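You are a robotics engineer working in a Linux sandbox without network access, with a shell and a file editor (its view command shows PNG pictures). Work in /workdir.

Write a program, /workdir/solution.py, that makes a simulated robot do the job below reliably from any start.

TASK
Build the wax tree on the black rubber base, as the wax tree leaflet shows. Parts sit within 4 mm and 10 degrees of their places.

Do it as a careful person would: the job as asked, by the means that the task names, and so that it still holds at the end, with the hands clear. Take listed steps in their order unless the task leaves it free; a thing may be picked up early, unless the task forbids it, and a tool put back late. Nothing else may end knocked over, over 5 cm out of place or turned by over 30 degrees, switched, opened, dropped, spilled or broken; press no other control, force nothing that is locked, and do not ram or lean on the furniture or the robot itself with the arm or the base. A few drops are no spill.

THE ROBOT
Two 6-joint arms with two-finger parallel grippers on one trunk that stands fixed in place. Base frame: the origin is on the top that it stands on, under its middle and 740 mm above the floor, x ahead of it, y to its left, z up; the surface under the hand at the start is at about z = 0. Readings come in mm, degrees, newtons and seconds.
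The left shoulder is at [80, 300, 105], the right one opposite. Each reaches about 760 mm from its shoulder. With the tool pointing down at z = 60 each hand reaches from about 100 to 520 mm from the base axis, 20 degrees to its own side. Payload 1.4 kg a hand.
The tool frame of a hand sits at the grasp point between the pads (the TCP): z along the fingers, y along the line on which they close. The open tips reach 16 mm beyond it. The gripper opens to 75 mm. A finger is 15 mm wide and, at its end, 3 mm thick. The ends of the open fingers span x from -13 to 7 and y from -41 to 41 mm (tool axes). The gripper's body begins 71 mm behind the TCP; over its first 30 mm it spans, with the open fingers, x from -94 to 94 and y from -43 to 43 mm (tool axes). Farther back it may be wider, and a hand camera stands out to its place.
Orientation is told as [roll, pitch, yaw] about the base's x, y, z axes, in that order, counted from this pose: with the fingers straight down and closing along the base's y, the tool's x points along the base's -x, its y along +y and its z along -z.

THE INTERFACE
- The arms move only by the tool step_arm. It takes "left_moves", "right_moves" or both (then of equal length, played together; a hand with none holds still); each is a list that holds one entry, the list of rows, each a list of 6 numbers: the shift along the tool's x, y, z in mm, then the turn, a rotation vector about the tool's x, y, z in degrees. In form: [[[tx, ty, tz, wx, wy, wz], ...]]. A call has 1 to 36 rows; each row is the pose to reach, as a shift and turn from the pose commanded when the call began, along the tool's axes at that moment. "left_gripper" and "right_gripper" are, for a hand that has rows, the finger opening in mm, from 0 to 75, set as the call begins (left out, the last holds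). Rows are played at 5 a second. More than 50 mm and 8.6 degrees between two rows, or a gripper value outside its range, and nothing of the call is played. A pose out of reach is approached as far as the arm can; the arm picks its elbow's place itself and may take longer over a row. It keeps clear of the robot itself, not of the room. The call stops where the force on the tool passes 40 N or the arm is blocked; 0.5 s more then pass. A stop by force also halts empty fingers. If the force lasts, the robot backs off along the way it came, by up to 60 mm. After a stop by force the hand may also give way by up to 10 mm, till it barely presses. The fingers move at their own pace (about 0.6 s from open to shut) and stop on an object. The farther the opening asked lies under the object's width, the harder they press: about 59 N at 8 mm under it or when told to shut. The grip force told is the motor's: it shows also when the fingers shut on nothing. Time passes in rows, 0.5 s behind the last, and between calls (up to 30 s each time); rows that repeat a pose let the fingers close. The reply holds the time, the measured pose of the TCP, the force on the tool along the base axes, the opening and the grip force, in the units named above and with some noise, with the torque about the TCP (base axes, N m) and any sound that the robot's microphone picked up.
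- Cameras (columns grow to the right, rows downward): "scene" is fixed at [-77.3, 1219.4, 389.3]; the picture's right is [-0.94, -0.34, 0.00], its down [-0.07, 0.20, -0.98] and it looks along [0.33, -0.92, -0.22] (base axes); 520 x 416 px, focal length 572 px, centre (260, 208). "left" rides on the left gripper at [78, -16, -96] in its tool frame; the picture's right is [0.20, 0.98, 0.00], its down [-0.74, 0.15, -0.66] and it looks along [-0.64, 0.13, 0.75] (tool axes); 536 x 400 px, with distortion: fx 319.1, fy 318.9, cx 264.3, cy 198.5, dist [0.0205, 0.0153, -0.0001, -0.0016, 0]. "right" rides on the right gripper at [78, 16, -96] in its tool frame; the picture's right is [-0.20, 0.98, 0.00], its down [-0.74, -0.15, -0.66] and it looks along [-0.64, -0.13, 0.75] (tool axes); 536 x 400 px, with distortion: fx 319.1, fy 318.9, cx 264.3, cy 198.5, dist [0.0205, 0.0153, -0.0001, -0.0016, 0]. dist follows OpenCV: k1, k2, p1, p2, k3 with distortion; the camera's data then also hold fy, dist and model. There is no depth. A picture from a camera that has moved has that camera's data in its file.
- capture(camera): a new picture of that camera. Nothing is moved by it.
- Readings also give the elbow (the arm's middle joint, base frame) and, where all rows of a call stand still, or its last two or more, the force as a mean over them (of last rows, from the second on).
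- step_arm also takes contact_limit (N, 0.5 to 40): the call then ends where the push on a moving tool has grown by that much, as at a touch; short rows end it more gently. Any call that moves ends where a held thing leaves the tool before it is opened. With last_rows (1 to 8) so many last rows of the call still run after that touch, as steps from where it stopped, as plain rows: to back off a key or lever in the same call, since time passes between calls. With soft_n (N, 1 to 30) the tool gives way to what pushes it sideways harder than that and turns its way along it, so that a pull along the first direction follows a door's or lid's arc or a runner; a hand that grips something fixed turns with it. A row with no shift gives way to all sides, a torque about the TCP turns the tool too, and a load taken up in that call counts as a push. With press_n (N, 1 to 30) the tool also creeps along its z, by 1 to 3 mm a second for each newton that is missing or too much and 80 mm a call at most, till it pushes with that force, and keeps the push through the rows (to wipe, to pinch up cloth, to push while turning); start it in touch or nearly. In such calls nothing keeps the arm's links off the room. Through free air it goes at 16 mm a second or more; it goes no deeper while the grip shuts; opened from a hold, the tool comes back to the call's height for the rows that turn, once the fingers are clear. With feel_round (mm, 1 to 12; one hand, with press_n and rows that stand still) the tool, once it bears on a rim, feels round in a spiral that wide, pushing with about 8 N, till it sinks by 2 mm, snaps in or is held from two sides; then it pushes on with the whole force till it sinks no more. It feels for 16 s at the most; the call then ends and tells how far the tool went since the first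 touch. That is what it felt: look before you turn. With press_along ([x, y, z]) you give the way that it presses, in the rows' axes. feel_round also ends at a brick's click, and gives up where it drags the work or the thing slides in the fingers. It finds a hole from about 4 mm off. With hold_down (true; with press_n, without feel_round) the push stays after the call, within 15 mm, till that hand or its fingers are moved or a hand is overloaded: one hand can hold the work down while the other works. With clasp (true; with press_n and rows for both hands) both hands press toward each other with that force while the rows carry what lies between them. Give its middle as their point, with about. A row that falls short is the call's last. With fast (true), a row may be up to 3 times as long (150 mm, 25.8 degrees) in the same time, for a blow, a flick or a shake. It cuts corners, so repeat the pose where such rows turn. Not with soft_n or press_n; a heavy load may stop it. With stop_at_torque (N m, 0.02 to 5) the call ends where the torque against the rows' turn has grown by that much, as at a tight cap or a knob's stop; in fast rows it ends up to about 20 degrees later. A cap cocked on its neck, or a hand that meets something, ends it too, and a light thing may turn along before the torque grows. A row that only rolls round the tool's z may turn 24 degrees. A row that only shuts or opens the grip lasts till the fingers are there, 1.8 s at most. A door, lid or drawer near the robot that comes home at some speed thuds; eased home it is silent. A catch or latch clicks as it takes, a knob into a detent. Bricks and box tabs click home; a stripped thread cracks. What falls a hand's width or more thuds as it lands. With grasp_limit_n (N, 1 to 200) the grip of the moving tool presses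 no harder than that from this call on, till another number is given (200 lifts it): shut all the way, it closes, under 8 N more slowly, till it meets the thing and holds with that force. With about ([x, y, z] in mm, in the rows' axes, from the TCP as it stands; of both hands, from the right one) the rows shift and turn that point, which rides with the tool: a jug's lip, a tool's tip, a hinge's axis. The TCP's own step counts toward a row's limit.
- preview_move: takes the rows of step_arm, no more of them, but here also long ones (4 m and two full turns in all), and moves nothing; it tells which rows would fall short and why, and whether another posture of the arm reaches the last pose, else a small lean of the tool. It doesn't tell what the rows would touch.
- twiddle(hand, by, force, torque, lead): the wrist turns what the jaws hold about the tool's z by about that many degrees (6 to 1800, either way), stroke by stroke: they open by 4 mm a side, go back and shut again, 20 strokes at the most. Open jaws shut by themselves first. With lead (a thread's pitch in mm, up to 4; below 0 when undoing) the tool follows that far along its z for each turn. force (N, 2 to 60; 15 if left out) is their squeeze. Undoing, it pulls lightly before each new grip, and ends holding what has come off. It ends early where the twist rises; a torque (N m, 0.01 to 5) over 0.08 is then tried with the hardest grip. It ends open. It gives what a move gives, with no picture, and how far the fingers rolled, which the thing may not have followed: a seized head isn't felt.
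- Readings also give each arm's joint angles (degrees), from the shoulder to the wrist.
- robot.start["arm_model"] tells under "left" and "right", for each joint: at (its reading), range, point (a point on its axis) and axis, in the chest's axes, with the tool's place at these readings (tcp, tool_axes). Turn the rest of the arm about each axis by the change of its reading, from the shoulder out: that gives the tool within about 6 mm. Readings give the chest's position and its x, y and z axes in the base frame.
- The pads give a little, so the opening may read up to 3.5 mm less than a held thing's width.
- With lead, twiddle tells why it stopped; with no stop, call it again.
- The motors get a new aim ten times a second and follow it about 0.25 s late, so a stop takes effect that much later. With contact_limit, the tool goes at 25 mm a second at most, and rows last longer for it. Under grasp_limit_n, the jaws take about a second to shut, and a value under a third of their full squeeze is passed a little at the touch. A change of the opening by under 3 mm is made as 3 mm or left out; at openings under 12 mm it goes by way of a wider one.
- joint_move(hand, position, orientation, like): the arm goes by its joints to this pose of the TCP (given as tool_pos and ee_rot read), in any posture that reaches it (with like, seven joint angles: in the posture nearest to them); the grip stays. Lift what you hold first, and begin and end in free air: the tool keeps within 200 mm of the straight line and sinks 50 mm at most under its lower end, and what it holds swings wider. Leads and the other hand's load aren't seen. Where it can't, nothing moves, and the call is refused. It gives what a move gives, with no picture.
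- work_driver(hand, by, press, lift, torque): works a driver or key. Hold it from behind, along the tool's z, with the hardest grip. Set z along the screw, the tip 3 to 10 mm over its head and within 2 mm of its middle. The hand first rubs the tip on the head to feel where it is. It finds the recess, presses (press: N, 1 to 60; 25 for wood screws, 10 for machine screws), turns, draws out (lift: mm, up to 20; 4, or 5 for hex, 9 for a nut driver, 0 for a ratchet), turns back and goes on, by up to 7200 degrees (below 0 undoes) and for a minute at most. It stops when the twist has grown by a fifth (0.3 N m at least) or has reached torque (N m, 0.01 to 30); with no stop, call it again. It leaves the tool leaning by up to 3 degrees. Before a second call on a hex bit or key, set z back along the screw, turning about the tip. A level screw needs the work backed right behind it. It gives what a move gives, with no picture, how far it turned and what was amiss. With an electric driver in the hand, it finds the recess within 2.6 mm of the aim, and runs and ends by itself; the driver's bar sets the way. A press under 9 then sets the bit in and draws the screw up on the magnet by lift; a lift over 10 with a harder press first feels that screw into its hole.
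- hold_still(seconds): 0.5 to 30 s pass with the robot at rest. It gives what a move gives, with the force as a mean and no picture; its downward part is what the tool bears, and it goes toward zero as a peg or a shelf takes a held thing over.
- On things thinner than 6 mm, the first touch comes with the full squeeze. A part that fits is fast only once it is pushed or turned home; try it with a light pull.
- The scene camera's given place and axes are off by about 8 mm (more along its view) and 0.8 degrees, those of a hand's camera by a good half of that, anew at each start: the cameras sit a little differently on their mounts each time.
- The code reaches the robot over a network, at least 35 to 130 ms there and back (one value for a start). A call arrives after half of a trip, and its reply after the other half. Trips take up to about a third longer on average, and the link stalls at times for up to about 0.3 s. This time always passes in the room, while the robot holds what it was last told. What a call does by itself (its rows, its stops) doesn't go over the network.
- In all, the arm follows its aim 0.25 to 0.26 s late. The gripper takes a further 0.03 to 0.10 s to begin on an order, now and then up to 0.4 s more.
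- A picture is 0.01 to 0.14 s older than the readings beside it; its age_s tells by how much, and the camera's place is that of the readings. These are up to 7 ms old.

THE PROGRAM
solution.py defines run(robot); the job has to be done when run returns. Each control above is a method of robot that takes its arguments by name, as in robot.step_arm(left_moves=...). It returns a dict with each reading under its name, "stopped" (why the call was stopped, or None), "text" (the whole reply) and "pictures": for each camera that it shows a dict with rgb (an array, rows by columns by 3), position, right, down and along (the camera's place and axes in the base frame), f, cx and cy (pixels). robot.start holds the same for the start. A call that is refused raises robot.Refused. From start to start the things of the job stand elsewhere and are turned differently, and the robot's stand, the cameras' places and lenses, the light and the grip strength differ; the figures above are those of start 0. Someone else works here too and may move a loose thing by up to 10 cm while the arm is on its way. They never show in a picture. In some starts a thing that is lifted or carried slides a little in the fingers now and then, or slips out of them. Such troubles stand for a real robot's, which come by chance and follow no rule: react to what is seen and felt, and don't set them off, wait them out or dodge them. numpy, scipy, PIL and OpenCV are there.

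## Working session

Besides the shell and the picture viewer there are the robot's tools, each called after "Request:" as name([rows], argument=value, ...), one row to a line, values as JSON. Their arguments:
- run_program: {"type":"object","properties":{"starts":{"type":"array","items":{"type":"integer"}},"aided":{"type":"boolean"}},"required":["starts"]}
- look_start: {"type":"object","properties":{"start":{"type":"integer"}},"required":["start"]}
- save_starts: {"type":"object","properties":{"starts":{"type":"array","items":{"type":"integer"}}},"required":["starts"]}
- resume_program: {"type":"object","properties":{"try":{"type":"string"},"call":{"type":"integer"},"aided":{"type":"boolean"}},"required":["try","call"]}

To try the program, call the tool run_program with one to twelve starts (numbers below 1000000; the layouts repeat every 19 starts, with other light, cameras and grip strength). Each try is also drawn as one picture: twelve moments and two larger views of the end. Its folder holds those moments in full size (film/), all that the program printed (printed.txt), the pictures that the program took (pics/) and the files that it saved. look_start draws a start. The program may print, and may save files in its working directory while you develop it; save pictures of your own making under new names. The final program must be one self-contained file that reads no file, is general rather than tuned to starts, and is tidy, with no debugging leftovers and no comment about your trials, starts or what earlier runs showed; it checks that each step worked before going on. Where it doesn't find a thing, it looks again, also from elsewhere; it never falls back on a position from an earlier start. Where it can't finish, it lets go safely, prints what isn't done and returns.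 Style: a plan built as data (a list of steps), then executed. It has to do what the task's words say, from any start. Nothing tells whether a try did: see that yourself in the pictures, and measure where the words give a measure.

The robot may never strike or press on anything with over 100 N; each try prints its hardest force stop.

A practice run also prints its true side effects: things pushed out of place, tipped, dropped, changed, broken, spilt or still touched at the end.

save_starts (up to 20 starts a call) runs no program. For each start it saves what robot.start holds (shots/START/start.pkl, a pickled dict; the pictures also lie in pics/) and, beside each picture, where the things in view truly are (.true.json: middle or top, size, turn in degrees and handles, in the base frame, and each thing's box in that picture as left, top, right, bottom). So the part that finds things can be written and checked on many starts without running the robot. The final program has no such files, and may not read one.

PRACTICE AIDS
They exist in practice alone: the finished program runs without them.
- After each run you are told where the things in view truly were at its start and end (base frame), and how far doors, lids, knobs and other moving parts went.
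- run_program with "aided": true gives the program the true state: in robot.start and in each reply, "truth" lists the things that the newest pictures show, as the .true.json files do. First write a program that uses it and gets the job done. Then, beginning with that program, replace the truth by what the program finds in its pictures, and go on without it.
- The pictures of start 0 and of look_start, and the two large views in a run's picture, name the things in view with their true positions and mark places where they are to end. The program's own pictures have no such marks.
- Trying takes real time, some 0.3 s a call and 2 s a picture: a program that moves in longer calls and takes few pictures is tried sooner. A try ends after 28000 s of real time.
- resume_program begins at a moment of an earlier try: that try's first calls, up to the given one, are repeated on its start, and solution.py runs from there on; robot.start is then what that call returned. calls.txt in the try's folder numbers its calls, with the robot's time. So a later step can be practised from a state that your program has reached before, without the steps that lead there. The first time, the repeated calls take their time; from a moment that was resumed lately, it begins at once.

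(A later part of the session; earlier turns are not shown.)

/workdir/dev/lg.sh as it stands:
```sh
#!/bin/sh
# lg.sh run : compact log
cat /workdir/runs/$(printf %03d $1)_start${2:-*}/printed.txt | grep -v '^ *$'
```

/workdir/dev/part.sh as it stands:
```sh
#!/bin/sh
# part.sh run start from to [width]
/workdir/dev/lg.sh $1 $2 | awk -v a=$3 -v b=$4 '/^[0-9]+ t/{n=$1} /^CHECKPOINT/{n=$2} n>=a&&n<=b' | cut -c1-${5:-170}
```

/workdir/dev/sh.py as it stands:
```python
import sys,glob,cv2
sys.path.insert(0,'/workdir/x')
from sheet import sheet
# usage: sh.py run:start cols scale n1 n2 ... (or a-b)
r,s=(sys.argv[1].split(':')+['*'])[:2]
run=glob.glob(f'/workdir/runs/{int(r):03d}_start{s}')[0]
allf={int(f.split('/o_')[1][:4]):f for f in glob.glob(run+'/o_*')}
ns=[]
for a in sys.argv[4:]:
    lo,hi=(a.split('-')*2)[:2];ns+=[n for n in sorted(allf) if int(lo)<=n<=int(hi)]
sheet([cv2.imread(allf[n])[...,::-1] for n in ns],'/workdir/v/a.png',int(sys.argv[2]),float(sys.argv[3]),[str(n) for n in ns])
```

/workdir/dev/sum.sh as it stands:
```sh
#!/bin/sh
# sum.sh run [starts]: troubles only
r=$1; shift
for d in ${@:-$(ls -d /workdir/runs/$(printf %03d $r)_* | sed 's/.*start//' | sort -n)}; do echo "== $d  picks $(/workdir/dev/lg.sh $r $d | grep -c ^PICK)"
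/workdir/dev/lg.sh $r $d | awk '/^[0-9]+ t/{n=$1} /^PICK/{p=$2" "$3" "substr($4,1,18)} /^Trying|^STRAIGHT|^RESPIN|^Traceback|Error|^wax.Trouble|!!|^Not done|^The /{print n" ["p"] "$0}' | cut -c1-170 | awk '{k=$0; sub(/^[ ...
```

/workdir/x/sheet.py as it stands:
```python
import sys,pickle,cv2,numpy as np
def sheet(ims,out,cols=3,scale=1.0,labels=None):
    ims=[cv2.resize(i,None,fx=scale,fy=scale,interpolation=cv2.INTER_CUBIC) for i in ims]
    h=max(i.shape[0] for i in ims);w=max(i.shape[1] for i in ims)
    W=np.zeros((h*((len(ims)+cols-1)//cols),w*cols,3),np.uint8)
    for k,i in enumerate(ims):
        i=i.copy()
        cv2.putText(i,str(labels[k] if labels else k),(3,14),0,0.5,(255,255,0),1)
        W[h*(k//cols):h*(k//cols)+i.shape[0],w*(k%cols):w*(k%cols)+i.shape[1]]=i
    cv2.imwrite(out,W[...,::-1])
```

Request:
run_program(starts=[21,23,25,29], aided=true)

```text
start 21: the program ran to its end; ended at 1422 s after 1074 calls; force stops 0; side effects: none; picture: runs/025_start21/film.png
truly, at the start (base frame, mm): rubber sprue base middle [375.0, 365.0, 13.0], turned 49.0 degrees; wax sprue button middle [103.0, 146.0, 21.0], turned 23.0 degrees; wax runner wheel middle [120.0, 492.0, 29.0], turned 6.0 degrees; wax ring pattern middle [282.0, 132.0, 24.0], turned -83.0 degrees; wax ring pattern middle [327.0, 137.0, 24.0], turned -83.0 degrees; wax ring pattern middle [373.0, 143.0, 24.0], turned -83.0 degrees; wax ring pattern middle [419.0, 148.0, 24.0], turned -83.0 degrees; wax ring pattern middle [464.0, 153.0, 24.0], turned -83.0 degrees; wax runner wheel middle [295.0, 592.0, 29.0], turned -88.0 degrees; wax crescent pattern middle [276.0, 182.0, 20.0], turned -83.0 degrees; wax crescent pattern middle [322.0, 187.0, 20.0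], turned -83.0 degrees; wax crescent pattern middle [367.0, 192.0, 20.0], turned -83.0 degrees; wax crescent pattern middle [413.0, 198.0, 20.0], turned -83.0 degrees; wax crescent pattern middle [459.0, 203.0, 20.0], turned -83.0 degrees; wax runner wheel middle [416.0, 628.0, 29.0], turned -83.0 degrees; wax drop pattern middle [283.0, 492.0, 24.0], turned -90.0 degrees
truly, at the end (base frame, mm): rubber sprue base middle [375.0, 365.0, 13.0], turned 49.0 degrees; wax runner wheel middle [373.0, 367.0, 66.0], turned -135.0 degrees; wax ring pattern middle [380.0, 334.0, 60.0], turned 12.0 degrees; wax ring pattern middle [347.0, 351.0, 60.0], turned -64.0 degrees; wax ring pattern middle [353.0, 387.0, 60.0], turned 47.0 degrees; wax runner wheel middle [373.0, 367.0, 112.0], turned -135.0 degrees; wax crescent pattern middle [405.0, 362.0, 102.0], turned 86.0 degrees; wax crescent pattern middle [389.0, 393.0, 102.0], turned -27.0 degrees; wax crescent pattern middle [380.0, 334.0, 102.0], turned 12.0 degrees; wax crescent pattern middle [347.0, 351.0, 102.0], turned 114.0 degrees; wax runner wheel middle [372.0, 367.0, 158.0], turned -132.0 degrees; wax drop pattern middle [387.0, 393.0, 151.0], turned 153.0 degrees; wax drop pattern middle [351.0, 388.0, 151.0], turned -132.0 degrees; wax drop pattern middle [406.0, 363.0, 151.0], turned -96.0 degrees; wax drop pattern middle [348.0, 349.0, 151.0], turned -65.0 degrees; wax drop pattern middle [380.0, 336.0, 151.0], turned -169.0 degrees

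start 23: the program ran to its end; ended at 2132 s after 1595 calls; force stops 0; side effects: none; picture: runs/025_start23/film.png
truly, at the start (base frame, mm): rubber sprue base middle [373.0, 230.0, 13.0], turned 76.0 degrees; wax sprue button middle [322.0, 585.0, 21.0], turned 32.0 degrees; wax runner wheel middle [32.0, 469.0, 29.0], turned -107.0 degrees; wax ring pattern middle [247.0, 29.0, 24.0], turned -82.0 degrees; wax ring pattern middle [293.0, 35.0, 24.0], turned -82.0 degrees; wax ring pattern middle [339.0, 42.0, 24.0], turned -82.0 degrees; wax ring pattern middle [384.0, 48.0, 24.0], turned -82.0 degrees; wax ring pattern middle [430.0, 54.0, 24.0], turned -82.0 degrees; wax runner wheel middle [312.0, 513.0, 29.0], turned -99.0 degrees; wax crescent pattern middle [241.0, 79.0, 20.0], turned -82.0 degrees; wax crescent pattern middle [286.0, 85.0, 20.0], turned -82.0 degrees; wax crescent pattern middle [332.0, 91.0, 20.0], turned -82.0 degrees; wax crescent pattern middle [377.0, 97.0, 20.0], turned -82.0 degrees; wax crescent pattern middle [423.0, 104.0, 20.0], turned -82.0 degrees; wax runner wheel middle [449.0, 561.0, 29.0], turned 12.0 degrees; wax drop pattern middle [165.0, 403.0, 24.0], turned -100.0 degrees
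truly, at the end (base frame, mm): rubber sprue base middle [373.0, 230.0, 13.0], turned 76.0 degrees; wax sprue button middle [373.0, 230.0, 28.0], turned -68.0 degrees; wax runner wheel middle [374.0, 227.0, 112.0], turned 26.0 degrees; wax ring pattern middle [402.0, 233.0, 60.0], turned -85.0 degrees; wax ring pattern middle [385.0, 201.0, 60.0], turned 30.0 degrees; wax ring pattern middle [377.0, 260.0, 60.0], turned -11.0 degrees; wax ring pattern middle [344.0, 244.0, 60.0], turned 62.0 degrees; wax ring pattern middle [349.0, 208.0, 60.0], turned -49.0 degrees; wax runner wheel middle [370.0, 232.0, 66.0], turned -119.0 degrees; wax crescent pattern middle [385.0, 201.0, 102.0], turned 30.0 degrees; wax crescent pattern middle [379.0, 259.0, 102.0], turned -15.0 degrees; wax crescent pattern middle [349.0, 208.0, 102.0], turned -46.0 degrees; wax crescent pattern middle [403.0, 233.0, 102.0], turned -86.0 degrees; wax crescent pattern middle [345.0, 243.0, 102.0], turned -114.0 degrees; wax runner wheel middle [370.0, 228.0, 158.0], turned -48.0 degrees; wax drop pattern middle [188.0, -89.0, 3.0], turned -100.0 degrees

start 25: the program ran to its end; ended at 1497 s after 1124 calls; force stops 0; side effects: none; picture: runs/025_start25/film.png
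truly, at the start (base frame, mm): rubber sprue base middle [356.0, 237.0, 13.0], turned -124.0 degrees; wax sprue button middle [228.0, 587.0, 21.0], turned -30.0 degrees; wax runner wheel middle [128.0, 481.0, 29.0], turned 130.0 degrees; wax ring pattern middle [170.0, 29.0, 24.0], turned -80.0 degrees; wax ring pattern middle [216.0, 37.0, 24.0], turned -80.0 degrees; wax ring pattern middle [261.0, 45.0, 24.0], turned -80.0 degrees; wax ring pattern middle [306.0, 53.0, 24.0], turned -80.0 degrees; wax ring pattern middle [352.0, 61.0, 24.0], turned -80.0 degrees; wax runner wheel middle [345.0, 567.0, 29.0], turned -156.0 degrees; wax crescent pattern middle [162.0, 79.0, 20.0], turned -80.0 degrees; wax crescent pattern middle [207.0, 87.0, 20.0], turned -80.0 degrees; wax crescent pattern middle [253.0, 94.0, 20.0], turned -80.0 degrees; wax crescent pattern middle [298.0, 102.0, 20.0], turned -80.0 degrees; wax crescent pattern middle [343.0, 110.0, 20.0], turned -80.0 degrees; wax runner wheel middle [476.0, 535.0, 29.0], turned -129.0 degrees; wax drop pattern middle [273.0, 380.0, 24.0], turned -93.0 degrees
truly, at the end (base frame, mm): rubber sprue base middle [356.0, 237.0, 13.0], turned -124.0 degrees; wax sprue button middle [356.0, 237.0, 28.0], turned 168.0 degrees; wax runner wheel middle [358.0, 235.0, 66.0], turned 58.0 degrees; wax ring pattern middle [348.0, 207.0, 60.0], turned -13.0 degrees; wax ring pattern middle [382.0, 221.0, 60.0], turned 61.0 degrees; wax ring pattern middle [344.0, 265.0, 60.0], turned 21.0 degrees; wax ring pattern middle [325.0, 234.0, 60.0], turned -84.0 degrees; wax runner wheel middle [358.0, 239.0, 112.0], turned 131.0 degrees; wax crescent pattern middle [343.0, 265.0, 102.0], turned 24.0 degrees; wax crescent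 pattern middle [349.0, 206.0, 102.0], turned -13.0 degrees; wax crescent pattern middle [382.0, 221.0, 102.0], turned 61.0 degrees; wax crescent pattern middle [380.0, 257.0, 102.0], turned -45.0 degrees; wax crescent pattern middle [324.0, 234.0, 102.0], turned -81.0 degrees; wax runner wheel middle [355.0, 239.0, 158.0], turned -158.0 degrees; wax drop pattern middle [344.0, 265.0, 151.0], turned 23.0 degrees; wax drop pattern middle [380.0, 219.0, 151.0], turned -122.0 degrees

start 29: the program ran to its end; ended at 1779 s after 1444 calls; force stops 0; side effects: wax drop on the floor; wax drop on the floor; wax drop on the floor; picture: runs/025_start29/film.png
truly, at the start (base frame, mm): rubber sprue base middle [424.0, -14.0, 13.0], turned 165.0 degrees; wax sprue button middle [128.0, -64.0, 21.0], turned -172.0 degrees; wax runner wheel middle [215.0, 311.0, 29.0], turned 51.0 degrees; wax ring pattern middle [256.0, -217.0, 24.0], turned -87.0 degrees; wax ring pattern middle [302.0, -215.0, 24.0], turned -87.0 degrees; wax ring pattern middle [348.0, -213.0, 24.0], turned -87.0 degrees; wax ring pattern middle [394.0, -211.0, 24.0], turned -87.0 degrees; wax ring pattern middle [440.0, -208.0, 24.0], turned -87.0 degrees; wax runner wheel middle [176.0, 154.0, 29.0], turned -105.0 degrees; wax crescent pattern middle [254.0, -167.0, 20.0], turned -87.0 degrees; wax crescent pattern middle [300.0, -165.0, 20.0], turned -87.0 degrees; wax crescent pattern middle [346.0, -163.0, 20.0], turned -87.0 degrees; wax crescent pattern middle [391.0, -161.0, 20.0], turned -87.0 degrees; wax crescent pattern middle [437.0, -159.0, 20.0], turned -87.0 degrees; wax runner wheel middle [304.0, 30.0, 29.0], turned 98.0 degrees; wax drop pattern middle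 [286.0, 183.0, 24.0], turned -100.0 degrees
truly, at the end (base frame, mm): rubber sprue base middle [424.0, -14.0, 13.0], turned 165.0 degrees; wax sprue button middle [424.0, -13.0, 28.0], turned -152.0 degrees; wax runner wheel middle [422.0, -13.0, 158.0], turned -93.0 degrees; wax ring pattern middle [449.0, -34.0, 60.0], turned -127.0 degrees; wax ring pattern middle [416.0, 15.0, 60.0], turned -165.0 degrees; wax ring pattern middle [451.0, 2.0, 60.0], turned -57.0 degrees; wax ring pattern middle [412.0, -41.0, 60.0], turned 156.0 degrees; wax ring pattern middle [394.0, -13.0, 60.0], turned -92.0 degrees; wax runner wheel middle [423.0, -10.0, 66.0], turned -165.0 degrees; wax crescent pattern middle [416.0, 16.0, 102.0], turned -155.0 degrees; wax crescent pattern middle [413.0, -43.0, 102.0], turned -20.0 degrees; wax crescent pattern middle [449.0, 4.0, 102.0], turned -60.0 degrees; wax crescent pattern middle [449.0, -31.0, 102.0], turned -124.0 degrees; wax crescent pattern middle [394.0, -12.0, 102.0], turned -95.0 degrees; wax runner wheel middle [427.0, -15.0, 112.0], turned 53.0 degrees; wax drop pattern middle [449.0, -32.0, 151.0], turned -130.0 degrees
```

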